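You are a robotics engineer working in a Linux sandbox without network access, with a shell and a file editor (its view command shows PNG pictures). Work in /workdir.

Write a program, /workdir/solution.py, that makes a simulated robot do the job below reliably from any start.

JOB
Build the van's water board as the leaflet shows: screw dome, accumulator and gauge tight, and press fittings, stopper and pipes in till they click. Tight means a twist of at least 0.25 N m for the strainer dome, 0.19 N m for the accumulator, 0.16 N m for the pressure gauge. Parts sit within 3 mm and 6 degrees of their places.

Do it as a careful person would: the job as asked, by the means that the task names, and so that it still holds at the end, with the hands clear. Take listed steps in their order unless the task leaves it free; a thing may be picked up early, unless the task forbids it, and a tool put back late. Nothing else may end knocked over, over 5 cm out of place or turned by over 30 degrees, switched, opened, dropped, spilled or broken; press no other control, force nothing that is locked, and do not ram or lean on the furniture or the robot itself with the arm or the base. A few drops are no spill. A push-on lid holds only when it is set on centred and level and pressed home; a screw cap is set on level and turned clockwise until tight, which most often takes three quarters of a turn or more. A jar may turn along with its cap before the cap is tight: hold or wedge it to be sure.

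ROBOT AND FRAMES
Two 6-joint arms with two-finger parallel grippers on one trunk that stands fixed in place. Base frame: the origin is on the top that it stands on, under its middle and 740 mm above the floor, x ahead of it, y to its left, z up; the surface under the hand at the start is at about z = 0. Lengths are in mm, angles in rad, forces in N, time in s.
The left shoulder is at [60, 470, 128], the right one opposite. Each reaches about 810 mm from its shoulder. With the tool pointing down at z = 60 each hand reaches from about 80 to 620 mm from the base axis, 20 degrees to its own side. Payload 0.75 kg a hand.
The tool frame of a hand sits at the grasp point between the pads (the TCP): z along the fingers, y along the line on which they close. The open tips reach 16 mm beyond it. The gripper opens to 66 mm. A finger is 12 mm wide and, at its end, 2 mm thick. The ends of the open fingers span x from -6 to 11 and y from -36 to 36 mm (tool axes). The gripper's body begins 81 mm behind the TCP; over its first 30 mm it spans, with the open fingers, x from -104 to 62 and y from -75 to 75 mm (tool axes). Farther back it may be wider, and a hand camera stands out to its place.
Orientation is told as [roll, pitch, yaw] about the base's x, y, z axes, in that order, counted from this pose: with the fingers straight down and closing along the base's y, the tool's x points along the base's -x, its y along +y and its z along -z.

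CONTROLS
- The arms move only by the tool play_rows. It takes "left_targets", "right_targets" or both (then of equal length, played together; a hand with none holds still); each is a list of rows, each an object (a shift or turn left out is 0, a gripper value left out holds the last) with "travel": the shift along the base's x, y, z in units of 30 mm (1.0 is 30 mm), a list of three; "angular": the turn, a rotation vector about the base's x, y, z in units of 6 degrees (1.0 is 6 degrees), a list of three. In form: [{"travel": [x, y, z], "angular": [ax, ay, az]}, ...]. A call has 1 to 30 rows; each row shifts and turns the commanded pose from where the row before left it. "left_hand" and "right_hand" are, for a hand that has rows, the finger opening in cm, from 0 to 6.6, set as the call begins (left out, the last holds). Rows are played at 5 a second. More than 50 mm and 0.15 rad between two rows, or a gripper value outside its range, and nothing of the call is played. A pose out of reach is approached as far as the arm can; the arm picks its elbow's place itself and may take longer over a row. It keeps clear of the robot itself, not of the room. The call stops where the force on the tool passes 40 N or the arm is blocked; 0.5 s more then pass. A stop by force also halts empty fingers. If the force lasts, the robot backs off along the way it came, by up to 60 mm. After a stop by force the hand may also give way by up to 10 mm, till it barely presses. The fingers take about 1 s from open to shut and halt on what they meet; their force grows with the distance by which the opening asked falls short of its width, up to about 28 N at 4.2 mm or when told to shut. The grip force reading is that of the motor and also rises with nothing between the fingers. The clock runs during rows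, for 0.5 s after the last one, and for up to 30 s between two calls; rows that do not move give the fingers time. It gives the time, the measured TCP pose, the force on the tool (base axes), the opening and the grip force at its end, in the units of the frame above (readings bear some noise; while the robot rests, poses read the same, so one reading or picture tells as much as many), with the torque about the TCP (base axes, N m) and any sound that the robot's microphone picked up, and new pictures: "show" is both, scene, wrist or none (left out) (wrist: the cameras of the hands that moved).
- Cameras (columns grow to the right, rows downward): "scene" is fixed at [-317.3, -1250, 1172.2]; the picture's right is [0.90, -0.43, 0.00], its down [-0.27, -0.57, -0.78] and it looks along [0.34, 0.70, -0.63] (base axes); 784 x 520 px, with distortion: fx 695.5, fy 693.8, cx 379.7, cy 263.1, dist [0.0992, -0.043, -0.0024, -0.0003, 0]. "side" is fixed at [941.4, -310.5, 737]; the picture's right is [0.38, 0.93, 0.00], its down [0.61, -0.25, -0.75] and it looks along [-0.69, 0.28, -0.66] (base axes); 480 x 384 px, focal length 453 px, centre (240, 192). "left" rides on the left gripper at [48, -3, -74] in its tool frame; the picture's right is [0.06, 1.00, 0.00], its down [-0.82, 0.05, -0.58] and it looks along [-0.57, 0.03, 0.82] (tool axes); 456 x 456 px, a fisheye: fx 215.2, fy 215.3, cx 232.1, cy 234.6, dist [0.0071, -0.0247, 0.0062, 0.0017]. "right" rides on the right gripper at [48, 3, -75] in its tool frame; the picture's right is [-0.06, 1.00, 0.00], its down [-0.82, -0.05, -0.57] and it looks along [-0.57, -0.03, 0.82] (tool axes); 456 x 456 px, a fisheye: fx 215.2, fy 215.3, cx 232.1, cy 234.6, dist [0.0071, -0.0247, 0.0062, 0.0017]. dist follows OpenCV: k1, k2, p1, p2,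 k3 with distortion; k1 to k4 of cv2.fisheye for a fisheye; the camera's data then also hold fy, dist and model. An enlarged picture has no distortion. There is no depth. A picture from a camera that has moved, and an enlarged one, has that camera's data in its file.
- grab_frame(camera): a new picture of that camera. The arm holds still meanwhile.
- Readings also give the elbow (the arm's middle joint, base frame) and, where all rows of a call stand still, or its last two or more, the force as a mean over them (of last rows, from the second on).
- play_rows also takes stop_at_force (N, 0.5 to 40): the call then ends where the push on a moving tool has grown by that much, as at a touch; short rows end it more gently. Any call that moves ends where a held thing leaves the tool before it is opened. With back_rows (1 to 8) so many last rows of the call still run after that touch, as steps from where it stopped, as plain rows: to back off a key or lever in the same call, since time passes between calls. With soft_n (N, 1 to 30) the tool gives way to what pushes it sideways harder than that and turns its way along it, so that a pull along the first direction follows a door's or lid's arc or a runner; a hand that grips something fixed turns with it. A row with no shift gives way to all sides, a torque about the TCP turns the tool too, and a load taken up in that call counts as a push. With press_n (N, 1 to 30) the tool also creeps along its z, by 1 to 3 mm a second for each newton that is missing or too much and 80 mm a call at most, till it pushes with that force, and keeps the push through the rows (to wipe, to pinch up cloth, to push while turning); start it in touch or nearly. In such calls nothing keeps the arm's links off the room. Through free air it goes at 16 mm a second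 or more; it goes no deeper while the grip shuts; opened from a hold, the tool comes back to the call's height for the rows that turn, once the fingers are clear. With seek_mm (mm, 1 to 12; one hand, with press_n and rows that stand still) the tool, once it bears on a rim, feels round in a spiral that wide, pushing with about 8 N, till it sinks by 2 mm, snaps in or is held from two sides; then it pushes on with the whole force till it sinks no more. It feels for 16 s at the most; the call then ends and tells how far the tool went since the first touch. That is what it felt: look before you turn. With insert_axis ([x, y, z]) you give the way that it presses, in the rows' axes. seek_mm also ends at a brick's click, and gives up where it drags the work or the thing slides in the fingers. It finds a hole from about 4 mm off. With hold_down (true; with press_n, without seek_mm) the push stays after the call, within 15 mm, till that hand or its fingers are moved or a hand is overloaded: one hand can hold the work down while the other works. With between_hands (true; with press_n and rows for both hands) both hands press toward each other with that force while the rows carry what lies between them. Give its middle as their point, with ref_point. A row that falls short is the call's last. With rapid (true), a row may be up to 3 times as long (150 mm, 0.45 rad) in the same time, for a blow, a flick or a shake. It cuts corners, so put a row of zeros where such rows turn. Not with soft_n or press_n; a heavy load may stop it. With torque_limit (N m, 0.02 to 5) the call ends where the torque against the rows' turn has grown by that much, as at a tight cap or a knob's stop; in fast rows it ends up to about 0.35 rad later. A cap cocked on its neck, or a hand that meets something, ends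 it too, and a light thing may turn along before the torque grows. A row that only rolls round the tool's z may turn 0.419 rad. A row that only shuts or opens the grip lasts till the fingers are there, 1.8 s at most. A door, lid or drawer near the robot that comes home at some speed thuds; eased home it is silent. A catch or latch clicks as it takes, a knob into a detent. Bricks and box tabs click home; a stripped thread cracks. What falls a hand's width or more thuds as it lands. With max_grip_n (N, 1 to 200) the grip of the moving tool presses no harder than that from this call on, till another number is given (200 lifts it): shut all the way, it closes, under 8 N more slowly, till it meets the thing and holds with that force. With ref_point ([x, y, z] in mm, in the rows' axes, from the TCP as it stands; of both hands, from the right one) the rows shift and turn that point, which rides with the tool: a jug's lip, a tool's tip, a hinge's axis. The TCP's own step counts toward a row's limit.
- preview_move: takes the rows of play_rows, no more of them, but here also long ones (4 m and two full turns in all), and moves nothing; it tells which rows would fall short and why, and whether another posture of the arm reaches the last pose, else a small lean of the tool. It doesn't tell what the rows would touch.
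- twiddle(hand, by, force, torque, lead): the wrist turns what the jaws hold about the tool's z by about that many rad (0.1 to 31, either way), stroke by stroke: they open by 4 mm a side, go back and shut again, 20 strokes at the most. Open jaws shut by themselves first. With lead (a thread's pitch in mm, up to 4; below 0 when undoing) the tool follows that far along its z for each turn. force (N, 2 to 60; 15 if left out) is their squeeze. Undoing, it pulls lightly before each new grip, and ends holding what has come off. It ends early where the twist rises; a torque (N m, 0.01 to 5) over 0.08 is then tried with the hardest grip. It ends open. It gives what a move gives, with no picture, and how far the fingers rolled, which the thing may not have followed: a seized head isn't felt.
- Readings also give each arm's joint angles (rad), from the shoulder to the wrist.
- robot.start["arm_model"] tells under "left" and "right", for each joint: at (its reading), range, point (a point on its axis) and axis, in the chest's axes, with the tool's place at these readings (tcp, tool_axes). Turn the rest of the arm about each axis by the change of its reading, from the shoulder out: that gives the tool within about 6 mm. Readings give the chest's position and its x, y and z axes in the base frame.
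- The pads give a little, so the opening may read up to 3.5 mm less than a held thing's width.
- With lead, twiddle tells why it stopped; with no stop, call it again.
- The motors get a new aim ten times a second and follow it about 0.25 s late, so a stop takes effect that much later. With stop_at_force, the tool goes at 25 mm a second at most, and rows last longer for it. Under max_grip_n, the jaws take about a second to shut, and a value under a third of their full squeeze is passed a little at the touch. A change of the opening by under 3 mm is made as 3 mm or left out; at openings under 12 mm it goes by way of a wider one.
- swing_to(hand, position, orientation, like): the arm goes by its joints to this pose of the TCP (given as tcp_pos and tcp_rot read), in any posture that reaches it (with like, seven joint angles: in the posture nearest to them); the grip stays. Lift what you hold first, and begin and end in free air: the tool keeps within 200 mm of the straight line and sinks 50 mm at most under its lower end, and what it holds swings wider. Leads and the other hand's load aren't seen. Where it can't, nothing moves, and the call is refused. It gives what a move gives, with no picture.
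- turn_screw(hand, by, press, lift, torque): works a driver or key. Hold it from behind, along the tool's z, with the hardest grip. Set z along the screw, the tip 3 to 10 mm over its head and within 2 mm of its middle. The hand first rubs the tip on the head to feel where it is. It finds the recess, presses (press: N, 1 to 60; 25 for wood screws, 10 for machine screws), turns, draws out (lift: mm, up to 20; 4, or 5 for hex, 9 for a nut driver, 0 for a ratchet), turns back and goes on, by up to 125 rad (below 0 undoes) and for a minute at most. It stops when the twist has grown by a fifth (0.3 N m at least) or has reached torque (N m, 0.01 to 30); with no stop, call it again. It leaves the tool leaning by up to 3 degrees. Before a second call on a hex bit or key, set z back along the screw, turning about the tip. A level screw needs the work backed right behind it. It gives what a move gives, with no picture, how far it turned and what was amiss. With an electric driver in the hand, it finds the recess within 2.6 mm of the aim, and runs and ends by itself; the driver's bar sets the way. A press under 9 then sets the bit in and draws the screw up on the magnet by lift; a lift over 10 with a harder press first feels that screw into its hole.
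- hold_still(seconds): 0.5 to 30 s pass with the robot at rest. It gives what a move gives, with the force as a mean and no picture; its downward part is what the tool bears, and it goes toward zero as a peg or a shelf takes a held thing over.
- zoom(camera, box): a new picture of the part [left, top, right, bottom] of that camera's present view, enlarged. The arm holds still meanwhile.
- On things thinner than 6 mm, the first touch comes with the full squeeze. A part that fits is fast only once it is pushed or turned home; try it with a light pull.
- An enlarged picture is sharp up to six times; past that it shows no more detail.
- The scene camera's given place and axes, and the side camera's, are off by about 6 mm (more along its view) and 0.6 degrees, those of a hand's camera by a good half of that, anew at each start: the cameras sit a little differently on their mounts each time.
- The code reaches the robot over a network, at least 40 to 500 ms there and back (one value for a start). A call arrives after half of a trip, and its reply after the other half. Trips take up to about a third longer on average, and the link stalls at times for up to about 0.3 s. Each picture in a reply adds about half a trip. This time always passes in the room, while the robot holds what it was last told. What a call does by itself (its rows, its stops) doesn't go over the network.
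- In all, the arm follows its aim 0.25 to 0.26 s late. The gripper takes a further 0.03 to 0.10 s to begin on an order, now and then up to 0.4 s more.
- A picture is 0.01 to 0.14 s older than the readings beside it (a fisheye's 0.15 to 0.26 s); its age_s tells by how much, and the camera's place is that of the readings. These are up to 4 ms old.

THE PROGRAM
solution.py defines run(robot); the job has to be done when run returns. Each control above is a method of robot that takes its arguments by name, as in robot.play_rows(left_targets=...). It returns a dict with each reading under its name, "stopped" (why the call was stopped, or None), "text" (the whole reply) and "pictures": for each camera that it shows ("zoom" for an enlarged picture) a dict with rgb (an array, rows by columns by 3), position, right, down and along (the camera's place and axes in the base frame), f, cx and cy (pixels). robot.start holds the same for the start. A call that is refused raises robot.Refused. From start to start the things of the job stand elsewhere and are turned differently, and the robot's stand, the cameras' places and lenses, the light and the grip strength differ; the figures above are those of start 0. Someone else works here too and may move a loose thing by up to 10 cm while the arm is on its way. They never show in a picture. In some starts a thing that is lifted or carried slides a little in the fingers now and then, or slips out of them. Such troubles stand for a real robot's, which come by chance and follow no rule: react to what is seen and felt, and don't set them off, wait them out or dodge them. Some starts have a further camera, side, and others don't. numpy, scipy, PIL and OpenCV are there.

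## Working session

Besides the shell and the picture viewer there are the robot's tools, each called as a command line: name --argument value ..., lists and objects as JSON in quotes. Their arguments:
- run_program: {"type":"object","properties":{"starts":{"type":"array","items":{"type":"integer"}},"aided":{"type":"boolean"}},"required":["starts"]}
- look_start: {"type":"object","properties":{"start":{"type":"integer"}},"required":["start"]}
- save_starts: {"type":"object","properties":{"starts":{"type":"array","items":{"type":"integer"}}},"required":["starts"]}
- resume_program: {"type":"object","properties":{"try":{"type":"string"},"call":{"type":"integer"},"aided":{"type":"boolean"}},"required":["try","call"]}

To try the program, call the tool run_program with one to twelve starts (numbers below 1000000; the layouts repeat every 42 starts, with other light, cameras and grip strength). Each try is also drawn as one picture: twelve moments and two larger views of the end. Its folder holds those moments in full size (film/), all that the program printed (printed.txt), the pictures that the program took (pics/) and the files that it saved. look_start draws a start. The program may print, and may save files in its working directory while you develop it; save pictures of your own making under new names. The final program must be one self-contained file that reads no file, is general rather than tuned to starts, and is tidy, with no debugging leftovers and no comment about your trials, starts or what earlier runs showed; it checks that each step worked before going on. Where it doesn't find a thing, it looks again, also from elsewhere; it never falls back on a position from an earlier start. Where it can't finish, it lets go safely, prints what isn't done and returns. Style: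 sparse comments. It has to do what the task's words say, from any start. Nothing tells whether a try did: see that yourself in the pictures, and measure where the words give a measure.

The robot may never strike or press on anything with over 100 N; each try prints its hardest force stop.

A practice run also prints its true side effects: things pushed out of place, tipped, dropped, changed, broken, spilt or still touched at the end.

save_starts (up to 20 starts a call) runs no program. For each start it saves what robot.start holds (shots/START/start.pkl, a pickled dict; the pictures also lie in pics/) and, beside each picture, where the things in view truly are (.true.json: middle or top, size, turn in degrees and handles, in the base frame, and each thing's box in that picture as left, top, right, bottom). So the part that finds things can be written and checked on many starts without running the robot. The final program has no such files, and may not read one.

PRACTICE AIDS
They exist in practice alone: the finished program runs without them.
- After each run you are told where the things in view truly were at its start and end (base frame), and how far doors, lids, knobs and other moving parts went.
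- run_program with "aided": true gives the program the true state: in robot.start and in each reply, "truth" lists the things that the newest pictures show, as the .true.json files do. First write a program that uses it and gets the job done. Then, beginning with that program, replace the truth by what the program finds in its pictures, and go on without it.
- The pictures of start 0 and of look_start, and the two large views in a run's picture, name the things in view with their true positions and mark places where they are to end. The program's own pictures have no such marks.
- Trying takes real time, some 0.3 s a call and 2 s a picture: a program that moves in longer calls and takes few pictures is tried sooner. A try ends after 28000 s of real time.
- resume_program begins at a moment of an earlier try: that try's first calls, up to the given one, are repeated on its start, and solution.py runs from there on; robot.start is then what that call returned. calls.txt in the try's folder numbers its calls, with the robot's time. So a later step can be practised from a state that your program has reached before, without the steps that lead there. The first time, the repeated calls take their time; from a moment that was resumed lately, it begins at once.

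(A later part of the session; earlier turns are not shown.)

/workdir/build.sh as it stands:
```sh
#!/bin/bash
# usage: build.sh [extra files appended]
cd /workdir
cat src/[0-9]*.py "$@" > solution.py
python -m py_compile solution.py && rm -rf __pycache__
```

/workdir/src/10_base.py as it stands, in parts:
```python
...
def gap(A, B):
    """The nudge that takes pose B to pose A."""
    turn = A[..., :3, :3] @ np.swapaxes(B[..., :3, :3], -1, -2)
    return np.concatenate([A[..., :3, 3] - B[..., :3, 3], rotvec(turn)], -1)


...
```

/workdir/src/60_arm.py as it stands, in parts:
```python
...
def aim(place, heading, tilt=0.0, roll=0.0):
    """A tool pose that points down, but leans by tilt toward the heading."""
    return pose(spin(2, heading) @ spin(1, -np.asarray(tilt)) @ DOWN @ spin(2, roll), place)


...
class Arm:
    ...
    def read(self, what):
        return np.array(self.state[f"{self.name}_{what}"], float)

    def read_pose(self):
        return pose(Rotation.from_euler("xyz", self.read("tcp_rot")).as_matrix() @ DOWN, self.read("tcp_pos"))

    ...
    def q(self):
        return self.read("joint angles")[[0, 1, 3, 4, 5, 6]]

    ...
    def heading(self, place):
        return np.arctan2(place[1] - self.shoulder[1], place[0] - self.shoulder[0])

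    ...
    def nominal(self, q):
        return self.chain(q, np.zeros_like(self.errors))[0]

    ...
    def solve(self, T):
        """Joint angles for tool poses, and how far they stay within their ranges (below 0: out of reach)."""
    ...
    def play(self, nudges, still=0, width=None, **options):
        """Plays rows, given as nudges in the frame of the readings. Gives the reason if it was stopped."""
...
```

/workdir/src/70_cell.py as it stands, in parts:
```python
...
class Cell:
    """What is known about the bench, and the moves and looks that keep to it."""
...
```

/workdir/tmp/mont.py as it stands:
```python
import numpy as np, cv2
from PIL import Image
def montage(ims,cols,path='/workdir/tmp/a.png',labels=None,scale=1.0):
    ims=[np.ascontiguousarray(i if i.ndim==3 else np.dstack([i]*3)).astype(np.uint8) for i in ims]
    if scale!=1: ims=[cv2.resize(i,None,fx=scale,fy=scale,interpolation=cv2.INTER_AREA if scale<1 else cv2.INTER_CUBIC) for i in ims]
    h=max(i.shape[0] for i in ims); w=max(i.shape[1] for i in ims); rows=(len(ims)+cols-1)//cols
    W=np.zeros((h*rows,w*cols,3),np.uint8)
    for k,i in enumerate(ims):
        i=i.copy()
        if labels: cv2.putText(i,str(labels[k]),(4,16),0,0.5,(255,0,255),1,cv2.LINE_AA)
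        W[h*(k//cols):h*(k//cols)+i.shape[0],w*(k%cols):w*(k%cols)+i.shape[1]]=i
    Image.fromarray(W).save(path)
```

```bash
cd /workdir; cat src/70_cell.py src/75_plan.py tmp/x_exp.py tmp/x_log.py tmp/x_survey.py tmp/show.sh
```

```text
# ---------------------------------------------------------------- the work cell

LEAFLET = Hull([(x, y, z) for x, z in ((0, 0), (135, 266), (140, 266), (193, 0)) for y in (-210, 210)], WHITE, blur=1.0)
LEAFLET.coat = [values[LEAFLET.skin(14)[1][:, 0] < -0.5] for values in LEAFLET.skin(14)]
ANY_LEAFLET = Hull([(x, y, z) for x, z in ((480, 0), (615, 266), (735, 266), (735, 0)) for y in (-400, 400)], WHITE)


class Cell:
    """What is known about the bench, and the moves and looks that keep to it."""

    def __init__(self, robot):
        self.robot = robot
        self.state = dict(robot.start)
        self.arms = [Arm(robot, name, self.state) for name in ("left", "right")]
        self.parts = {part.name: part for part in kit()}
        self.leaflet = None

    def other(self, arm):
        return self.arms[arm is self.arms[0]]

    def fixtures(self):
        mast = np.mean([arm.errors[9:12] for arm in self.arms], 0) * [1, 1, 0]
        return ([FOOT.placed(at(arm.shoulder * [1, 1, 0])) for arm in self.arms]
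                + [MAST.placed(at(mast)), POLE.placed(at(mast + Z * 60, (-0.35, 0, 1)))])

    def known(self, but=()):
        return [part for part in self.parts.values() if part.T is not None and part not in but]

    def scene(self, but=()):
        return SCENERY + self.fixtures() + self.known(but) + ([self.leaflet] if self.leaflet else [])

    def obstacles(self, but=()):
        return GROUND + [WALL, self.leaflet or ANY_LEAFLET] + self.fixtures() + self.known(but)

    def look(self, arm, picture=None):
        """A picture from the arm's camera, placed by the board's edges; it also improves the arm's model."""
        view = View(picture or self.robot.grab_frame(camera=arm.name)["pictures"][arm.name])
        (expected,), (J,) = arm.camera(arm.q[None])
        doubt = J @ arm.doubt @ J.T + np.diag((2 * MODEL_NOISE) ** 2)
        view.T = expected
        view.hide(arm.hand_solids() + arm.link_solids() + self.other(arm).solids())
        scene = self.scene()
        unsure = np.trace(doubt[:3, :3]) + 250 ** 2 * np.trace(doubt[3:, 3:]) > 5 ** 2
        for widen in (1, 2, 1) if unsure else (0, 16):
            view.T = expected
            if widen:
                align_camera(view, scene, doubt * widen)
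            view.balance(scene)
            view.share, information = locate_camera(view, LANDMARKS, scene, inv(doubt * max(widen, 4)),
                                                    (10, 6, 3, 2) if widen else (5, 2))
            if view.share > 0.55:
                arm.calibrate(view.T, information)
                break
        view.T = arm.camera(arm.q[None])[0][0]
        if arm.held:
            arm.held.T = arm.T @ arm.hold
        return view

    def evidence(self, views, but=()):
        veils = self.fixtures() + self.known(but) + ([self.leaflet] if self.leaflet else [])
        return [Evidence(view, SCENERY, veils) for view in views]

    def find_leaflet(self, views):
        def from_numbers(v):
            return pose(spin(2, v[..., 2]), v * [1, 1, 0])

        evidence = self.evidence(views)
        leaflet = LEAFLET.placed(from_numbers(climb(lambda v: weigh(LEAFLET, from_numbers(v), evidence)[0],
                                                    [505, 0, 0], np.diag([20, 90, 0.04]) ** 2, 8, 56)))
        share, _ = refine(leaflet, views, self.scene(), looseness(leaflet, [9, 9, 1], [0.002, 0.002, 0.04]), (8, 4, 3))
        if share > 0.2:
            self.leaflet = leaflet

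    def find(self, part, views, places=None):
        """Looks for the part in the views, near the places or anywhere. Tells whether it was found."""
        evidence = self.evidence(views, but=[part])
        poses = np.array([T for place in places or likely_places(part, evidence, 5 if part.key == YELLOW else 3)
                          for T in search_near(part, place, evidence, 0.2 * part.reach)]).reshape(-1, 4, 4)
        rough = weigh(part, poses, evidence)[0]
        merits = []
        for k in np.argsort(-rough)[:6]:
            if rough[k] > 0.5 * rough.max():
                part.T = poses[k]
                best = sorted(evidence, key=lambda e: -e.weigh(part, part.T[None])[1, 0])[:5]
                share, _ = refine(part, [e.view for e in best], self.scene(but=[part]), looseness(part, 4, 0.15))
                support, area = weigh(part, part.T[None], best)[:, 0]
                merits.append((support / np.sqrt(area + 1) * share ** 2, share, support / (area + 50), part.T))
        merits.sort(key=lambda merit: -merit[0])
        part.T = merits[0][3] if merits else None
        part.debug = [np.r_[m[:3], np.degrees(angle(m[3][:3, 2], part.axis))] for m in merits]
        return part.T is not None

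    def route(self, arm, goal):
        """Joint stations that lead the arm to the goal clear of everything, or None."""
        obstacles = self.obstacles(but=[arm.held]) + self.other(arm).solids()
        start = arm.q
        ends = arm.room(np.array([start, goal]), obstacles, 25)

        def free(stations):
            stations = [start, *stations]
            way = np.concatenate([np.linspace(a, b, int(norm((b - a) * [30, 30, 25, 12, 12, 7])) + 2)
                                  for a, b in zip(stations, stations[1:])])
            places = arm.tool(way)[:, :3, 3]
            need = np.minimum(20, np.min([end - 1 + 0.15 * norm(places - p) for end, p in zip(ends, places[[0, -1]])], 0))
            return all((arm.room(way[k::4], obstacles, 21) >= need[k::4]).all()
                       for k in range(min(4, len(way))))

        def raised(q, by):
            return q + by * np.array([0, -1, 0, 0, 0, 0])

        plans = [[goal]] + [[raised(start, a), raised(goal, b), goal]
                            for a, b in sorted(itertools.product((0, 0.15, 0.3, 0.5), repeat=2), key=sum)[1:]]
        for spread in np.linspace(0.1, 0.7, 80):
            shares = np.sort(RANDOM.uniform(-0.2, 1.2, (2, 6)).clip(0, 1), axis=0)
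            detour = start + shares * (goal - start) + RANDOM.normal(0, spread, (2, 6)) * [0.5, 0.5, 0.5, 1, 1, 0]
            plans.append([*np.clip(raised(detour, spread), JOINT_LOW, JOINT_HIGH), goal])
        return next(filter(free, plans), None)

    def travel(self, arm, goal):
        for _ in range(3):
            stations = self.route(arm, goal)
            if stations is None:
                raise Trouble(f"no clear way for the {arm.name} arm")
            arm.follow(stations, step=30 if arm.held else 42)
            if np.abs(arm.q - goal).max() < 0.25 and norm(gap(arm.T, arm.tool(goal))[:3]) < 25:
                return
        raise Trouble(f"the {arm.name} arm does not get there")

    def park(self, arm):
        home = np.array([-0.1, -0.25, 1.5, 0, 1.7, arm.q[5]])
        if np.abs(arm.q - home).max() > 0.25:
            self.travel(arm, home)


# ---------------------------------------------------------------- choosing grasps

# Where the pads may meet a part: (height along its axis, radius there, cost).
HANDLES = {
    "seal": [(2, 27, 0)],
    "screen": [(32, 15, 0), (24, 15, 0.2)],
    "dome": [(30, 26, 0)],
    "accumulator": [(68, 28, 0), (52, 28, 0.4), (86, 28, 0.3)],
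    "gauge": [(35, 21, 0)],
    "fitting": [(47, 12, 0), (37, 12, 0.2), (27, 12, 1.0)],
    "stopper": [(28, 11, 0), (9, 6, 2.0)],
    "pipe": [(54, 6, 0), (40, 6, 0.3)],
}
SPINS = compass(24)
APPROACH = 45.0


def kind(part):
    return part.name.split()[-1]


def upright(T):
    """The same pose of a turned part, but with its y level."""
    axis = T[:3, 2]
    return pose(spin(2, np.arctan2(axis[1], axis[0])) @ spin(1, angle(axis, Z)), T[:3, 3])


def backed(T, distance):
    return shifted(T, -distance * T[..., :3, 2])


class Grasps:
    """All the ways to hold a part, apart from the turn about its axis."""

    def __init__(self, part):
        self.part = part
        handles = np.array(HANDLES[kind(part)], float)
        which, self.depth, self.slant = grid(range(len(handles)), (-13,) if kind(part) == "seal" else (0, -6, -9),
                                             np.radians(np.arange(-170, 181, 10))).T
        self.height, self.radius, self.cost = handles[which.astype(int)].T
        self.cost = self.cost + (self.depth / 12) ** 2
        self.poses = backed(aim(Z * self.height[:, None], 0, self.slant), -self.depth[:, None])

    def tools(self, T):
        return upright(T) @ pose(spin(2, SPINS), np.zeros(3)) @ self.poses[:, None]


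class Station:
    """A pose of a part, with the cost of holding it there for one arm, by grasp and turn."""

    def __init__(self, grasps, arm, T, rise):
        self.grasps, self.arm, self.T, self.rise, self.checked = grasps, arm, T, rise, False
        self.tools = grasps.tools(T)
        tilt = angle(self.tools[..., :3, 2], -Z)
        cant = np.abs(self.tools[..., 2, 1])
        self.costs = np.where((tilt < 1.3) & (cant < 0.75), tilt ** 2 + 5 * cant ** 2 + grasps.cost[:, None] / 2, np.inf)
        self.widths = np.broadcast_to(np.minimum(2 * grasps.radius + 16, OPEN)[:, None], tilt.shape).copy()
        able = np.isfinite(self.costs)
        tools = self.tools[able]
        slack = arm.solve(np.array([tools, backed(tools, APPROACH), shifted(tools, Z * rise)]))[1].min(0)
        self.costs[able] += np.where(slack > 0, 0.05 / (slack + 0.03), np.inf)

    def check(self, obstacles, wanted):
        """Adds the cost of tight room, and picks the openings."""
        self.checked = True
        self.costs[~wanted] = np.inf
        grasp, turn = np.nonzero(np.isfinite(self.costs))
        for batch in np.array_split(np.arange(len(grasp)), len(grasp) // 300 + 1) if len(grasp) else ():
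            where = grasp[batch], turn[batch]
            tools, span = self.tools[where], 2 * self.grasps.radius[where[0]]
            widths = np.minimum(span + np.array([[18], [12], [7]]), OPEN)
            room = np.array([self.arm.finger_room(tools, width, obstacles, 9) for width in widths])
            choice = np.minimum(room, (widths - span) / 2 * 0.8).round(1).argmax(0), np.arange(len(span))
            self.widths[where], room = widths[choice], room[choice]
            for way in (backed(tools, 12), backed(tools, 28), shifted(tools, Z * self.rise / 2)):
                room = np.minimum(room, self.arm.finger_room(way, widths[choice], obstacles, 9))
            for way in (tools, backed(tools, APPROACH), shifted(tools, Z * self.rise)):
                if (room > 0).any():
                    room[room > 0] = np.minimum(room[room > 0],
                                                self.arm.body_room(self.arm.solve(way[room > 0])[0], obstacles, 9))
            self.costs[where] += np.where(room > 0, 4 / (np.abs(room) + 1) + 5 / (widths[choice] - span), np.inf)

    def best(self, grasp):
        turn = self.costs[grasp].argmin()
        return self.tools[grasp, turn], self.widths[grasp, turn]


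def survey(c):
    for a in c.arms: c.look(a,c.robot.start['pictures'][a.name])
    det,lf=pickle.load(open(f'/workdir/tmp/det{START}.pkl','rb')); c.leaflet=LEAFLET.placed(lf)
    for n,T in det.items(): c.parts[n].T=T
    for a in c.arms:
        c.park(c.other(a))
        for x,y,z,tilt,roll in [(340,90,210,0.25,0.9),(230,300,190,-0.25,-0.7),(490,250,230,0.2,-1.2)]:
            p=np.array([x,-a.sign*y,z]); c.travel(a,a.solve(aim(p,a.heading(p),tilt,-a.sign*roll))[0]); c.look(a)
def plan(c,p,goal,arms=None,sign=0):
    G=Grasps(p); o=[]
    if sign: G.cost=G.cost+np.where(G.slant*sign<0,20,0)
    for a in arms or c.arms:
        A,B=Station(G,a,p.T,30),Station(G,a,goal,25); ob=c.obstacles([p])
        A.check(ob,np.isfinite(B.costs.min(1))); B.check(ob,np.isfinite(A.costs.min(1)))
        tot=A.costs.min(1)+B.costs.min(1); k=tot.argmin(); o.append((tot[k],a,A.best(k),B.best(k),k))
    b=min(o,key=lambda x:x[0]); k=b[4]; log('PLAN',p.name,b[0],b[1].name,np.degrees(G.slant[k]),G.height[k],G.depth[k])
    return b[1:4]
def measure(c,a,views):
    p=a.held; R=np.kron(np.eye(2),a.T[:3,:3]); h=a.hold
    sh,d=refine(p,views,c.scene([p]),R@looseness(p.placed(a.hold),[2,1,2],[.02,.05,.02],np.zeros(3))@R.T,(8,4,2))
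    a.hold=inv(a.T)@p.T; log('  hold',round(sh,2),gap(a.hold,h)*[1,1,1,57,57,57],np.sqrt(np.diag(d))[:3])
def pick(c,a,p,tool,width,force=200):
    c.park(c.other(a)); a.play([],still=1,width=width)
    c.travel(a,a.solve(backed(tool,APPROACH))[0]); a.settle(backed(tool,APPROACH),2)
    old=p.T; v=c.look(a); sh,_=refine(p,[v],c.scene([p]),looseness(p,[1.5,1.5,.5],[.01,.01,.05])); log('  track',sh,gap(p.T,old))
    tool=shifted(tool,p.centre-apply(old,p.middle))
    VERB[0]=1
    a.glide(backed(tool,22)); a.settle(backed(tool,22),1.2); a.glide(tool,8); a.settle(tool,1.2)
    a.play([],still=7,width=0,max_grip_n=force); snap(c,p.centre,'grip')
    h=inv(a.T)@p.T; ax=h[:3,2]; h=pose(between(ax,ax*[1,0,1]),np.zeros(3))@h; h[1,3]=0
    a.held,a.hold=p,h; measure(c,a,[c.look(a)])
    a.glide(shifted(a.T,Z*35)); measure(c,a,[c.look(a)])
def target(a,goal,like):
    T=goal@pose(spin(2,compass(720)),np.zeros(3))@inv(a.hold)
    return T[norm(gap(T,like)[:,3:]).argmin()]
def observe(c,a,P):
    b=c.other(a); ob=c.obstacles()+a.solids()
    hd,el,d=grid(compass(16),(0.5,0.7,0.9),(150,190,240)).T
    sight=spin(2,hd)@spin(1,el)@X
    T=aim(np.zeros(3),hd,np.pi/2-el-0.25); T=shifted(T,P-sight*d[:,None]-T[:,:3,:3]@b.mount[:3,3])
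    q,sl=b.solve(T); own=unit((P-(a.T@a.mount)[:3,3]))
    for k in np.argsort(d/100+2*np.abs(sight@own)):
        if sl[k]>.05 and b.room(q[k:k+1],ob,30)[0]>22:
            eye=P-sight[k]*d[k]; pts=P+grid((-10,10),(-10,10),(-10,10))
            if (cast(a.solids()+c.known([a.held]),eye,unit(pts-eye))[0]>d[k]-25).mean()>.7:
                c.travel(b,q[k]); return c.look(b)
def hover(c,a,goal,like,rise=25,watch=True):
    p=a.held; up=shifted(goal,Z*rise)
    c.travel(a,a.solve(target(a,up,like))[0]); a.settle(target(a,up,like),2)
    v=c.look(a); measure(c,a,[v])
    if watch:
        w=observe(c,a,p.T[:3,3])
        if w: measure(c,a,[v,w])
def lower(c,a,goal,like,h):
    T=target(a,shifted(goal,Z*h),like); a.glide(T,6); a.settle(T,.7,a.hold[:3,3])
def release(c,a,width):
    p=a.held; a.play([],still=4,width=width); a.held=None; a.glide(backed(a.T,APPROACH),10)
    vs=[c.look(x) for x in c.arms]; sh,_=refine(p,vs,c.scene([p]),looseness(p,3,.1),(8,4,2)); log('  placed',sh,p.T[:3,3],p.axis); snap(c,p.centre,'placed')
def top(c,p,h,width):
    o=[]
    for a in c.arms:
        T=aim(p.T[:3,3]+Z*h,compass(24)); q,sl=a.solve(T); sl=np.minimum(sl,a.solve(backed(T,p.length-h+20))[1]); ob=c.obstacles([p])
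        room=np.minimum(a.finger_room(T,width,ob,5),a.body_room(q,ob,5)); cost=np.where(sl>0,abs(q[:,5])*.1-room-q[:,2],np.inf); k=cost.argmin(); o.append((cost[k],a,T[k]))
    _,a,T=min(o,key=lambda x:x[0]); log('TOP',[x[0] for x in o]); c.park(c.other(a)); a.play([],still=1,width=width); U=backed(T,p.length-h+20)
    c.travel(a,a.solve(backed(U,15))[0]); a.glide(U); a.settle(U,1.5); c.look(a); a.settle(U,1); a.glide(T,8); a.settle(T,.8); return a
def down(c,a,n,step=1.5):
    for i in range(n): a.play([np.r_[0,0,-step,0,0,0]],still=2)
def e_strainer(c):
    p=c.parts['seal']; g=at([*STRAINER,53]); a,(t,w),(like,w2)=plan(c,p,g); pick(c,a,p,t,w,6); hover(c,a,g,like); lower(c,a,g,like,10); lower(c,a,g,like,0); release(c,a,w2)
    p=c.parts['screen']; g=at([*STRAINER,52]); a,(t,w),(like,w2)=plan(c,p,g); pick(c,a,p,t,w,15); hover(c,a,g,like); lower(c,a,g,like,12); down(c,a,10,2); release(c,a,w2)
    p=c.parts['dome']; p.T=dropped(p,at(p.centre)); g=at([*STRAINER,56]); a,(t,w),(like,w2)=plan(c,p,g); pick(c,a,p,t,w,15); hover(c,a,g,like,55); lower(c,a,g,like,42); lower(c,a,g,like,8); checkpoint(c); down(c,a,7,2); snap(c,p.centre,'down')
    a.held=None
    for i in range(2): a.call('twiddle',hand=a.name,by=12,torque=0.33,lead=2); snap(c,p.centre,'tw')
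    a.held=p; release(c,a,66)
def e_fit(c,sign):
    p=c.parts['green fitting']; g=at([*PORTS['green'],37]); a,(t,w),(like,w2)=plan(c,p,g,sign=sign); pick(c,a,p,t,w); hover(c,a,g,like,38); lower(c,a,g,like,26); measure(c,a,[c.look(x) for x in c.arms]); lower(c,a,g,like,20); checkpoint(c); snap(c,p.centre,'over')
    down(c,a,12,2); snap(c,p.centre,'down'); release(c,a,w2); checkpoint(c)
    a=top(c,p,52,36); a.play([],still=7,width=0); a.play([],still=10,press_n=28); snap(c,p.centre,'pressed'); a.hold=inv(a.T)@g; a.held=p; release(c,a,36)
    p=c.parts['green pipe']; g=at([*PORTS['green'],79]); a,(t,w),(like,w2)=plan(c,p,g); pick(c,a,p,t,w); hover(c,a,g,like,38); lower(c,a,g,like,20); checkpoint(c)
    a.play([],still=10,press_n=28,seek_mm=4,insert_axis=[0,0,-1]); snap(c,p.centre,'pressed'); release(c,a,w2)
def e_boss(c,n,xy,h):
    p=c.parts[n]; g=at([*xy,47]); a,(t,w),(like,w2)=plan(c,p,g); pick(c,a,p,t,w); hover(c,a,g,like,30); lower(c,a,g,like,16); measure(c,a,[c.look(x) for x in c.arms]); lower(c,a,g,like,10); checkpoint(c); snap(c,p.T[:3,3],'over')
    down(c,a,8,2); snap(c,p.T[:3,3],'down'); release(c,a,w2); checkpoint(c); p.T=at([*xy,p.T[2,3]])
    a=top(c,p,h,min(66,2*p.radius+14))
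    for i in range(2): a.call('twiddle',hand=a.name,by=12,torque=0.26,lead=2); snap(c,p.T[:3,3],'tw')
    a.hold=inv(a.T)@p.T; a.held=p; release(c,a,66)
def run(robot):
    c=Cell(robot); survey(c)
    if START in(0,33): e_strainer(c)
    if START==19: e_fit(c,1)
    if START==39: e_fit(c,-1)
    if START==17: e_boss(c,'accumulator',TANK_BOSS,95)
    if START==16: e_boss(c,'gauge',GAUGE_BOSS,42)
import pickle,time,os,re
from PIL import Image
np.set_printoptions(linewidth=200,suppress=True,precision=2)
START=int(re.search(r'start(\d+)',os.getcwd()).group(1))
DBG=open('dbg.txt','w')
def log(*a): print(*a,file=DBG,flush=True)
def pack(v):
    v=copy.copy(v); v.rgb=np.uint8(np.round(v.rgb*255/v.white)); v.usable=np.uint8(v.usable); return dict(v.__dict__)
_call=Arm.call; NCALL=[0]; VERB=[0]
def call(self,control,**k):
    r=_call(self,control,**k); NCALL[0]+=1; s=self.state
    extra=[l for l in s['text'].split('\n') if not re.match(r'(t:|left_|right_|chest|left joints|right joints)',l)]
    opts={a:b for a,b in k.items() if 'targets' not in a}
    if VERB[0] or extra or r or opts:
        T=self.T
        log(f"  #{NCALL[0]} t{s['t']} {self.name[0]}",control if control!='play_rows' else len(k[self.name+'_targets']),opts or '',T[:3,3].round(1),'tilt',np.degrees(angle(T[:3,2],-Z)).round(1),'F',self.read('wrist_force'),'M',self.read('torque'),'w',self.width,self.read('grasp_force'),('tip',self.held.T[:3,3].round(1),self.held.axis[:2]) if self.held else '',r or '',*extra)
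    return r
Arm.call=call
_look=Cell.look; NV=[0]
def look(self,arm,picture=None):
    e=arm.camera(arm.q[None])[0][0]; v=_look(self,arm,picture); NCALL[0]+=picture is None; NV[0]+=1
    log(f'  look{NV[0]} {arm.name[0]} {v.share:.2f}',gap(v.T,e)[:3].round(1))
    pickle.dump(dict(view=pack(v),parts={n:p.T for n,p in self.parts.items()},tool=arm.T,width=arm.width,arm=arm.name,held=arm.held and arm.held.name,leaflet=self.leaflet and self.leaflet.T,errors=[a.errors for a in self.arms],state={k:x for k,x in self.state.items() if k not in('pictures','truth')}),open(f'v{NV[0]}.pkl','wb'))
    return v
Cell.look=look
NS=[0]
def snap(c,P,tag,size=130):
    for cam in ('side','scene'):
        if cam not in c.robot.start['pictures']: continue
        v=View(c.robot.start['pictures'][cam]); Q=np.asarray(P,float)-Y*np.mean([a.errors[10] for a in c.arms]); u,w=v.project(Q); h=size/2*v.focal[0]/norm(Q-v.eye)
        try: r=c.robot.zoom(camera=cam,box=[int(u-h*1.25),int(w-h),int(u+h*1.25),int(w+h)]); NCALL[0]+=1
        except c.robot.Refused as e: continue
        Image.fromarray(r['pictures']['zoom']['rgb']).save(f'z{NS[0]:02d}_{tag}_{cam}.png')
    NS[0]+=1
def checkpoint(c):
    pickle.dump(([(a.errors,a.doubt,a.sightings,a.mount,a.held and a.held.name,a.hold) for a in c.arms],{n:p.T for n,p in c.parts.items()},c.leaflet.T),open(f'cp{NCALL[0]}.pkl','wb')); log('CHECKPOINT',NCALL[0])
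import pickle,time
def pack(v):
    v=copy.copy(v); v.rgb=np.uint8(np.round(v.rgb*255/v.white)); v.usable=np.uint8(v.usable); d=dict(v.__dict__); d.pop('edges',None); return d
def run(robot):
    np.set_printoptions(linewidth=200,suppress=True,precision=3)
    c=Cell(robot); V=[]; F=open('dbg.txt','w')
    def look(a,p=None):
        t=time.process_time(); e=a.camera(a.q[None])[0][0]; v=c.look(a,p); V.append(pack(v))
        print(a.name,round(v.share,2),gap(v.T,e),a.errors[9:12],round(time.process_time()-t,2),c.state['t'],file=F,flush=True)
    for a in c.arms: look(a,robot.start['pictures'][a.name])
    c.park(c.arms[1]); look(c.arms[1])
    for a in c.arms:
        for x,y,z,tilt,roll in [(340,90,210,0.25,0.9),(190,130,200,0,-0.5),(230,300,190,-0.25,0.7),(490,250,230,0.2,-1.2),(470,440,210,0,1.5),(290,430,190,-0.1,0)][::-a.sign]:
            p=np.array([x,-a.sign*y,z]); q,ok=a.solve(aim(p,a.heading(p),tilt,-a.sign*roll))
            t=time.process_time()
            try: c.travel(a,q)
            except Trouble as e: print(e,p); continue
            print('   ',round(ok,2),a.q-q,round(time.process_time()-t,2),file=F)
            look(a)
    pickle.dump((V,[a.errors for a in c.arms]),open('views.pkl','wb'))
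    print([int(v['share']*100) for v in V],c.state['t'])
#!/bin/bash
# show.sh run pattern : compact log from the first line matching pattern
sed -n "/$2/,\$p" /workdir/runs/$1/dbg.txt | sed -E 's/array//g; s/np.float64//g; s/[(),'"'"']//g; s/ +/ /g; s/\[ /[/g; s/ \]/]/g; s/0\.([0-9][0-9])/.\1/g; s/the commanded pose is now the measured one//' | cut -c1-${3:-330}
```

```bash
cd /workdir; tmp/show.sh 012_start17 CHECKPOINT 520 | tail -32; echo ======; tmp/show.sh 012_start16 CHECKPOINT 520 | tail -14
```

```text
 look16 l .88 [-0.5 -0.1 -0.1]
 look17 r .84 [-0.1 -0.1 -0.1]
 placed .49165596919127086 [381.96 -.08 49.36] [-0. -0. 1.]
CHECKPOINT 70
TOP [inf inf]
 #71 t115.3 r 15 [367.8 -528.1 329.5] tilt 10.5 F [0.2 1.7 -4.5] M [.05 -.09 -.02] w 66.0 0.0 
 #72 t116.2 l 1 {left_hand: 6.6} [386.1 22.6 144.] tilt 42.1 F [5.4 -5. -0.7] M [-.03 0. -.01] w 66.0 0.1 
 #73 t120.3 l 30 [451.8 14.8 569.2] tilt 83.1 F [-3.1 3.6 -3.1] M [-.02 .13 -.05] w 66.0 0.1 left hand out of reach approached as far as the arm can: row 16 row 16: the arm is stretched; short by 11.0 mm and .07 rad
 #74 t122.4 l 7 [367.7 56.5 462.9] tilt 45.3 F [-5.7 7.2 -9.3] M [-0.1 -.05 -.06] w 66.0 0.0 
 #75 t125.0 l 9 [371.7 9.7 207.1] tilt 1.0 F [-6.1 8.8 -4.5] M [-.09 .03 .05] w 66.0 0.0 
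 #76 t126.5 l 4 [378.4 4.4 197.2] tilt 0.4 F [-4. 5.8 -1.7] M [-.11 -.01 .08] w 66.0 0.1 
 #77 t127.9 l 3 [380.6 3.5 182.4] tilt 1.1 F [8.2 -9.6 0.4] M [.02 .12 .06] w 66.0 0.1 
 #78 t129.3 l 3 [377.7 6.4 203.8] tilt 0.5 F [-2.5 4.7 0.6] M [-.05 -.09 .07] w 66.0 0.0 
 #79 t130.6 l 3 [377.4 3.8 196.7] tilt 0.1 F [-2.5 3.6 0.3] M [-.03 -.07 .05] w 66.0 0.1 
 #80 t132.0 l 3 [378.9 1.7 185.6] tilt 0.8 F [4.5 -5.3 -0.8] M [.09 -.02 .12] w 66.0 0.1 
 look18 l .90 [1. 0.4 -1.2]
 #82 t133.3 l 3 [379.7 2.1 185.2] tilt 1.1 F [4.5 -5. -1.3] M [.12 0. .12] w 66.0 0.1 left hand out of reach approached as far as the arm can: row 1 row 1: the arm is stretched; short by 10.0 mm and .017 rad
 #83 t134.6 l 3 [377.8 5.2 204.5] tilt 0.6 F [-2.3 2.5 0.3] M [-.08 -.02 -.01] w 66.0 0.1 
 #84 t136.0 l 3 [380.7 2. 187.4] tilt 0.6 F [3.7 -4.4 -0.9] M [-.03 .07 -.07] w 66.0 0.1 
 #85 t137.3 l 3 [378.5 5.8 203.2] tilt 0.4 F [-1.5 3.5 1.1] M [-.07 .01 -.03] w 66.0 0.0 
 #86 t140.1 l 10 [382.6 -0.5 135.5] tilt 0.2 F [10.1 -14.2 1.9] M [.09 0. -0.1] w 66.0 0.1 
 #87 t141.4 l 3 [380.9 1.8 138.5] tilt 0.9 F [0.5 -2. -4.2] M [.02 -.05 -.11] w 66.0 0.0 
 #88 t142.8 l 3 [381. -0. 144.2] tilt 0.3 F [1.2 -2. -1.9] M [.09 -.01 -0.1] w 66.0 0.1 
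 #89 t144.1 l 3 [381.1 -1.5 146.6] tilt 0.4 F [-2.8 2.2 -3.9] M [-.01 -.08 .02] w 66.0 0.1 
 #90 t145.5 l 3 [382.4 -1.2 145.5] tilt 0.4 F [8.9 -12.8 1.5] M [-.03 .08 -.04] w 66.0 0.0 
 #91 t174.5 l twiddle {hand: left by: 12 torque: .26 lead: 2} [381.2 1.6 184.7] tilt 0.5 F [-2.4 2.1 -3.7] M [-.05 -.09 0.] w 66.0 0.1 the force on the tool changed by as much as was asked;  stopped: the force on the tool changed by as much as was asked; the commanded pose is now the measured one fingers rolled: 3.665 strokes: 2
 #94 t220.2 l twiddle {hand: left by: 12 torque: .26 lead: 2} [381.3 1.8 191.7] tilt 1.3 F [1.9 -1.4 3.] M [.05 .15 -0.1] w 9.4 18.1 the arm has no room for the strokes fingers rolled: 1.326 strokes: 4 stopped: the arm has no room for the strokes
 #97 t224.3 l 4 {left_hand: 6.6} [380.8 2.5 192.] tilt 1.0 F [-5.3 7.8 -3.7] M [-.11 -.01 -.01] w 65.9 0.0 tip [381. 1.3 49.7] [0. -0.] 
 #98 t226.4 l 7 [373.1 13. 222.2] tilt 0.8 F [-0.1 1.2 -1.9] M [-.05 -.08 .08] w 65.9 0.1 
 look19 l .94 [-0.7 -0. 0.9]
 look20 r .94 [-0.9 0.5 -0.4]
 placed .6293103448275862 [381.48 -2.08 48.5] [.01 .02 1.]
======
 #75 t102.4 r 3 [381.3 -104. 112.2] tilt 0.2 F [0.6 0.7 1.6] M [-.07 .06 -.05] w 56.0 0.0 
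 #76 t103.6 r 3 [381.7 -105. 112.2] tilt 0.3 F [0.7 1.5 0.3] M [.05 -.05 -.11] w 56.0 0.1 
 #77 t105.1 r 5 [382. -106. 96.4] tilt 0.6 F [0.6 2.3 2.4] M [-.06 .07 -.08] w 56.0 0.0 
 #78 t106.3 r 3 [383.5 -106.5 92.2] tilt 0.5 F [-0.3 -0.3 2.7] M [-.02 .09 .11] w 56.0 0.1 
 #79 t107.5 r 3 [381. -107.1 87.9] tilt 0.6 F [-5.1 -5.6 0.] M [.11 -.03 .06] w 56.0 0.0 
 #80 t108.6 r 3 [381. -107.1 87.9] tilt 0.6 F [-6.2 -8.2 -0.5] M [.02 -.05 .05] w 56.0 0.0 
 #81 t109.8 r 3 [381.7 -106.4 88.5] tilt 0.4 F [-4.1 -5.6 -0.6] M [-.08 .05 .08] w 56.0 0.0 
 #82 t141.0 r twiddle {hand: right by: 12 torque: .26 lead: 2} [382.9 -105.1 88.] tilt 0.4 F [-0.9 -0.8 0.3] M [-.27 -.18 .14] w 40.9 12.2 the arm has no room for the strokes fingers rolled: 2.67 strokes: 5 stopped: the arm has no room for the strokes
 #85 t166.1 r twiddle {hand: right by: 12 torque: .26 lead: 2} [383.7 -105.8 87.5] tilt 1.0 F [-1.4 -1.3 0.4] M [-.32 -.21 .12] w 40.9 16.3 the arm has no room for the strokes fingers rolled: .052 strokes: 3 stopped: the arm has no room for the strokes
 #88 t168.3 r 4 {right_hand: 6.6} [384. -105.5 87.5] tilt 1.4 F [1.7 2.2 0.1] M [-.03 .05 .03] w 65.5 0.1 tip [382.2 -104.5 48.4] [0. -.01] 
 #89 t170.3 r 7 [384.2 -106.5 124.7] tilt 1.6 F [1.5 1.6 -3.2] M [-.07 .03 .05] w 65.5 0.0 
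 look19 l .89 [1.8 -0.5 1.2]
 look20 r .88 [-1.3 -0.3 -0.4]
 placed .850187265917603 [381.91 -105.17 47.64] [-0. -0. 1.]
```

```bash
cd /workdir; tmp/show.sh 012_start16 CHECKPOINT 200 | head -20; echo ======; tmp/show.sh 012_start19 "PLAN green pipe" 330 | tail -22; echo =====;  tmp/show.sh 012_start0 "track" 250 | head -20; ls runs/012_start0 runs/012_start19; cat runs/012_start16/calls.txt | sed -n '66,84p' | cut -c1-150
```

```text
CHECKPOINT 47
 #50 t73.7 l 3 [383.5 -107.1 89.2] tilt 31.2 F [3.3 -8.1 2.8] M [0.1 .03 .04] w 40.2 33.1 tip [382.3 -105.8 54.7] [-0. .01] 
 #51 t74.8 l 3 [384.8 -106.5 89.1] tilt 31.3 F [5.7 -11.7 3.8] M [.21 .07 .04] w 40.2 32.9 tip [383.6 -105.3 54.6] [-0. .01] 
 #52 t76.0 l 3 [384.8 -106.5 88.5] tilt 31.3 F [1.4 -3.7 3.5] M [.18 .03 .03] w 40.2 32.6 tip [383.6 -105.3 54.] [-0. .01] 
 #53 t77.2 l 3 [385. -107.5 88.2] tilt 31.7 F [4.8 -12.1 6.7] M [.22 .09 .03] w 40.2 32.6 tip [383.8 -106.6 53.8] [-.01 .01] 
 #54 t78.3 l 3 [385.3 -108.1 88.4] tilt 31.9 F [4.3 -11.1 5.7] M [.21 .08 .08] w 40.2 33.1 tip [384.2 -107.3 53.9] [-.01 .02] 
 #55 t79.5 l 3 [383.9 -108.5 87.4] tilt 32.1 F [4.7 -10.1 7.7] M [.17 .13 .03] w 40.2 33.0 tip [382.9 -107.7 52.9] [-.01 .02] 
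 #56 t80.7 l 3 [384. -108.5 87.9] tilt 32.3 F [4.4 -9.4 8.6] M [.17 .12 .04] w 40.2 32.7 tip [383. -107.9 53.4] [-.01 .02] 
 #57 t81.8 l 3 [384. -108.5 87.3] tilt 32.3 F [-1.3 0.4 6.9] M [.13 0.1 .03] w 40.2 33.2 tip [383. -107.9 52.8] [-.01 .02] 
 #60 t83.9 l 4 {left_hand: 6.0} [385. -106.2 81.] tilt 31.3 F [-5.1 9.1 -0.4] M [-.07 -.03 -.07] w 60.2 0.0 tip [383.8 -105. 46.5] [-.01 .01] 
 #61 t85.8 l 7 [374. -86. 103.6] tilt 30.1 F [5.2 -9.9 -1.9] M [-.05 -.05 -.04] w 60.2 0.1 
 look16 l .80 [0.3 0.6 -0.4]
 look17 r .84 [0.2 0.2 0.3]
 placed .9171428571428571 [381.89 -105.25 48.31] [0. -0. 1.]
CHECKPOINT 65
TOP [inf -6.394269887676379]
 #66 t91.5 l 21 [370.3 516.9 351.8] tilt 12.9 F [6.3 -0.4 4.5] M [.04 -.01 0.1] w 60.2 0.0 
 #67 t92.5 r 1 {right_hand: 5.6} [352.8 -181. 151.1] tilt 46.4 F [0.6 0. 2.1] M [-.06 .02 -.04] w 56.0 0.0 
 #68 t95.3 r 11 [382.9 -106.8 128.6] tilt 0.6 F [-7.4 -8.3 -2.5] M [.08 -.06 .06] w 56.0 0.0 
 #69 t96.4 r 3 [384.5 -102.4 117.5] tilt 0.9 F [1.4 1.2 4.] M [-.07 .05 .07] w 56.0 0.1 
======
 #116 t166.3 r 27 [300.5 34.6 174.] tilt 9.3 F [-0.7 -2.9 1.3] M [-.12 0.1 -.06] w 10.3 28.7 tip [297.8 33.2 120.9] [.04 .02] 
 #117 t167.5 r 3 [296.5 37.4 160.3] tilt 9.4 F [5.4 10. 1.3] M [-.09 .12 .04] w 10.3 29.2 tip [295.1 35.4 107.1] [.02 .03] 
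 #118 t168.7 r 3 [295.7 36.7 165.1] tilt 10.8 F [5.6 10.8 1.] M [-.09 0. .08] w 10.3 29.4 tip [295. 35.8 111.9] [0. .01] 
 #119 t169.8 r 3 [294.9 36.1 166.] tilt 10.8 F [3.4 4.7 -1.6] M [.16 -.02 0.1] w 10.3 29.3 tip [294.3 35.1 112.8] [0. .01] 
 #120 t171.1 r 3 [294.5 36.2 168.7] tilt 10.8 F [0.5 0.1 -3.8] M [.06 -.12 .07] w 10.3 29.5 tip [293.9 35.3 115.4] [0. .01] 
 look24 r .93 [-0.4 -0.2 -0.1]
 hold .59 [.34 -.12 .58 -.03 .58 0.] [0.5 .75 .89]
 #122 t175.6 l 18 [344.4 149. 212.] tilt 47.3 F [0.9 -0.1 3.4] M [.14 .08 -.05] w 36.1 0.0 
 look25 l .92 [-0.3 1.9 -2.4]
 hold .64 [2.1 0.3 -.03 -0.1 .24 .02] [.35 .52 .51]
 #124 t177.4 r 5 [295. 38.6 155.6] tilt 12.4 F [5.8 12. 1.4] M [-.09 .09 .04] w 10.3 29.2 tip [293.9 37. 101.4] [-0. -.01] 
 #125 t178.6 r 3 [294. 37.9 153.8] tilt 12.3 F [3. 4.7 -1.3] M [.09 -.01 .07] w 10.3 28.4 tip [292.7 36.4 99.5] [-0. -.01] 
 #126 t179.8 r 3 [294. 37.9 153.8] tilt 12.3 F [2.6 5.5 -0.7] M [.01 .01 0.] w 10.3 29.3 tip [292.7 36.4 99.5] [-0. -.01] 
 #127 t181.0 r 3 [293.5 36.8 157.1] tilt 12.0 F [-2.9 -5.7 -3.] M [.09 .02 -.02] w 10.3 28.8 tip [292.1 34.9 102.8] [0. 0.] 
 #128 t182.2 r 3 [294. 37.5 157.9] tilt 12.2 F [-4. -7.7 -2.5] M [-.12 .14 -.06] w 10.3 29.1 tip [292.7 35.8 103.6] [-0. -0.] 
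CHECKPOINT 128
 #129 t200.0 r 10 {press_n: 28 seek_mm: 4 insert_axis: [0 0 -1]} [296.1 44.9 148.] tilt 15.0 F [-2.4 -10.2 10.7] M [-.13 -.01 .08] w 10.3 29.9 tip [296.2 45.4 93.7] [-.03 -.04] the right tool went since the first touch: [1.5 3.9 -3.1]
 #132 t202.4 r 4 {right_hand: 3.0} [287.5 48.5 134.4] tilt 13.5 F [0.5 1.2 2.6] M [-.13 -.02 .05] w 30.2 0.1 tip [287. 47.7 80.1] [-.02 -.02] heard: thud
 #133 t204.4 r 7 [283.2 39. 161.5] tilt 11.7 F [1.2 -0.4 -3.9] M [.06 -.08 -.07] w 30.2 0.0 
 look26 l .92 [-0.2 -0.2 -0.4]
 look27 r .93 [-0. -0. 0.3]
 placed .10810810810810811 [283.13 47.86 8.58] [.03 -.05 1.]
=====
 track .9110169491525424 [.13 -0.3 -.16 .01 0. 0.]
 #23 t45.2 l 4 [326. 248.1 61.9] tilt 1.4 F [1. -0.3 3.3] M [.12 .02 .02] w 65.9 0.0 
 #24 t46.4 l 3 [325.5 248.4 55.] tilt 0.8 F [0.8 -0.1 3.3] M [.13 .03 .06] w 65.9 0.1 
 #25 t47.6 l 3 [323.5 248.6 53.3] tilt 0.4 F [-0.4 -0.6 1.7] M [-.11 -.04 .13] w 65.9 0.0 
 #26 t48.8 l 3 [322.9 249.2 52.9] tilt 0.6 F [-1.2 0.1 1.3] M [-.06 0. .14] w 65.9 0.1 
 #27 t49.9 l 3 [323.6 250.6 52.9] tilt 0.7 F [-2.8 0.7 0.3] M [-0.1 -.05 .12] w 65.9 0.1 
 #28 t51.5 l 5 [327.6 249.9 34.3] tilt 0.7 F [0. -0.5 2.] M [-.05 .04 -.09] w 65.9 0.0 
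 #29 t52.7 l 3 [326.8 250.6 32.6] tilt 0.5 F [0.9 -0.1 2.5] M [-.02 0. -.11] w 65.9 0.0 
 #30 t53.9 l 3 [324.6 251.2 31.] tilt 0.6 F [-0.7 1.9 1.3] M [-.08 -.04 .09] w 65.9 0.1 
 #31 t55.0 l 3 [324.1 250.7 29.6] tilt 0.7 F [-0.8 0. 0.2] M [.09 .02 .06] w 65.9 0.1 
 #32 t56.2 l 3 [322.8 251.4 29.6] tilt 1.0 F [-2.3 1.7 -1.2] M [-.09 -0.1 0.] w 65.9 0.1 
 #33 t60.0 l 7 {max_grip_n: 6 left_hand: 0.0} [324.2 250.6 30.8] tilt 0.7 F [1. -0.9 0.4] M [0.1 .07 .04] w 41.8 4.3 
 look10 l .77 [-0.4 -1.1 0.]
 hold 0.4 [.51 1.83 .81 -.45 -.44 -.02] [.31 .37 0.8]
 #37 t62.5 l 5 [322.8 250.3 59.7] tilt 1.6 F [-1.3 0.5 0.8] M [.03 -.05 .05] w 23.8 0.0 tip [324.3 250.1 45.] [.01 -.02] stopped in row 5 left hand: the held thing left the tool;  stopped in row 5 left hand: the held thing left the tool; the commande
runs/012_start0:
calls.txt
dbg.txt
film
film.png
pics
printed.txt
solution.py
v1.pkl
v10.pkl
v2.pkl
v3.pkl
v4.pkl
v5.pkl
v6.pkl
v7.pkl
v8.pkl
v9.pkl
z00_grip_scene.png
z00_grip_side.png

runs/012_start19:
calls.txt
cp128.pkl
cp47.pkl
cp69.pkl
dbg.txt
film
film.png
pics
printed.txt
solution.py
v1.pkl
v10.pkl
v11.pkl
v12.pkl
v13.pkl
v14.pkl
v15.pkl
v16.pkl
v17.pkl
v18.pkl
v19.pkl
v2.pkl
v20.pkl
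v21.pkl
v22.pkl
v23.pkl
v24.pkl
v25.pkl
v26.pkl
v27.pkl
v3.pkl
v4.pkl
v5.pkl
v6.pkl
v7.pkl
v8.pkl
v9.pkl
z00_grip_scene.png
z00_grip_side.png
z01_over_scene.png
z01_over_side.png
z02_down_scene.png
z02_down_side.png
z03_placed_scene.png
z03_placed_side.png
z04_pressed_scene.png
z04_pressed_side.png
z05_placed_scene.png
z05_placed_side.png
z06_grip_scene.png
z06_grip_side.png
z07_pressed_scene.png
z07_pressed_side.png
z08_placed_scene.png
z08_placed_side.png
66 91.5 s play_rows
67 92.5 s play_rows
68 95.3 s play_rows
69 96.4 s play_rows
70 97.6 s play_rows
71 98.8 s play_rows
72 98.8 s grab_frame
73 100.1 s play_rows
74 101.3 s play_rows
75 102.4 s play_rows
76 103.6 s play_rows
77 105.1 s play_rows
78 106.3 s play_rows
79 107.5 s play_rows
80 108.6 s play_rows
81 109.8 s play_rows
82 141.0 s twiddle
83 141.0 s zoom
84 141.2 s zoom
```

```bash
cd /workdir; cat tmp/dev.py; python -c "
from PIL import Image
ims=[Image.open(f).convert('RGB') for f in ['runs/012_start0/z00_grip_side.png','runs/012_start0/z00_grip_scene.png','runs/012_start19/z07_pressed_side.png','runs/012_start19/z07_pressed_scene.png']]
print([i.size for i in ims])
W=Image.new('RGB',(1000,800))
for k,i in enumerate(ims): W.paste(i.resize((500,400)),(500*(k%2),400*(k//2)))
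W.save('tmp/a.png')"; ls runs/012_start0/pics | tail -5
```

```text
import os; os.environ['OMP_NUM_THREADS']='1'; os.environ['OPENBLAS_NUM_THREADS']='1'
import sys,pickle,time,glob; sys.path[:0]=['/workdir/tmp']
for _f in sorted(glob.glob('/workdir/src/[0-9]*.py')): exec(compile(open(_f).read(),_f,'exec'))
from mont import montage
cv2.setNumThreads(1)
np.set_printoptions(linewidth=200,suppress=True,precision=2)
def unpack(d):
    v=View.__new__(View); v.__dict__.update(d); v.rgb=np.float32(v.rgb*v.white/255); v.usable=np.float32(v.usable); return v
class FakeRobot:
    class Refused(Exception): pass
    def __init__(s,n): s.start=pickle.load(open(f'/workdir/shots/{n}/start.pkl','rb'))
def outline(view,solids,scene=None,scale=1,mask=True,im=None):
    if im is None:
        im=np.clip(view.rgb+(1-view.usable[...,None])*[0,30,0]*mask,0,255).astype(np.uint8)
        im=cv2.resize(im,None,fx=scale,fy=scale,interpolation=cv2.INTER_CUBIC)
    if not solids: return im
    e=Edges(view,solids,scene or SCENERY+solids,2,spacing=3,contrast=10)
    for (u,v),er,w in zip(view.project(e.points),e.error(),e.weight):
        c=(255,0,0) if w<=0 else (0,255,0) if abs(er)<.8 else (255,0,255)
        cv2.circle(im,(int(((u+.5)*scale-.5)*16),int(((v+.5)*scale-.5)*16)),10,c,-1,cv2.LINE_AA,4)
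    return im
[(480, 384), (784, 521), (480, 384), (784, 521)]
042_zoom.png
043_zoom.json
043_zoom.png
044_left.json
044_left.png
```

View /workdir/tmp/a.png

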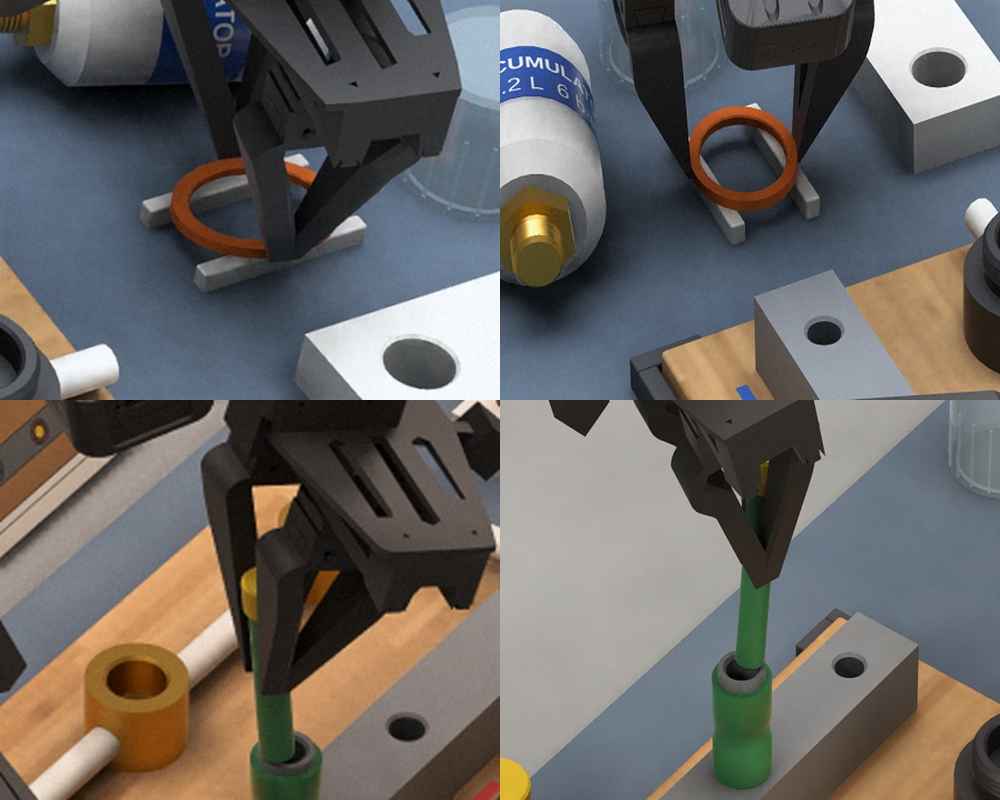

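```bash
cd /workdir; cat > tmp/x_id.py <<'EOF'
import pickle
def run(robot):
    c=Cell(robot); rng=np.random.default_rng(1); L=[]
    for a in c.arms: a.cmd=a.q.copy()
    def to(a,q,n,still,tag):
        P=a.nominal(np.linspace(a.cmd,q,n+1)); a.play(gap(P[1:],P[:-1]),still=still); a.cmd=q.copy()
        L.append((a.name,tag,c.state['t'],a.cmd,a.q,a.read('wrist_force'),a.read('torque'),a.read_pose(),c.state['text']))
    for a in c.arms: to(a,a.cmd,1,2,'start')
    for a in c.arms: to(a,np.array([-0.1,-0.25,1.5,0,1.7,0.5]),25,2,'park')
    for a in c.arms:
        for j,(x,y,z,tilt,roll) in enumerate([(294,50,230,0.3,0.3),(300,300,230,0,-0.5)]):
            p=np.array([x,-a.sign*y,z]); q0=a.solve(aim(p,a.heading(p),tilt,roll))[0]
            to(a,q0,25,2,f'go{j}')
            for i in range(3): to(a,q0,1,2,f'wait{j}')
            for d in np.r_[np.arange(0,.05,.005),np.arange(.05,-.05,-.005),np.arange(-.05,0.051,.005)]: to(a,q0+d,1,2,f'loop{j}')
            for i in range(12): to(a,q0+rng.uniform(-.07,.07,6),6,2,f'rand{j}')
            for i in range(12): to(a,q0+rng.uniform(-.04,.04,6),2,0,f'fast{j}'); to(a,a.cmd,1,1,f'after{j}')
        to(a,np.array([-0.1,-0.25,1.5,0,1.7,0.5]),25,2,'park')
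    pickle.dump(L,open('id.pkl','wb'))
EOF
./build.sh tmp/x_id.py
```

```text
(no output)
```

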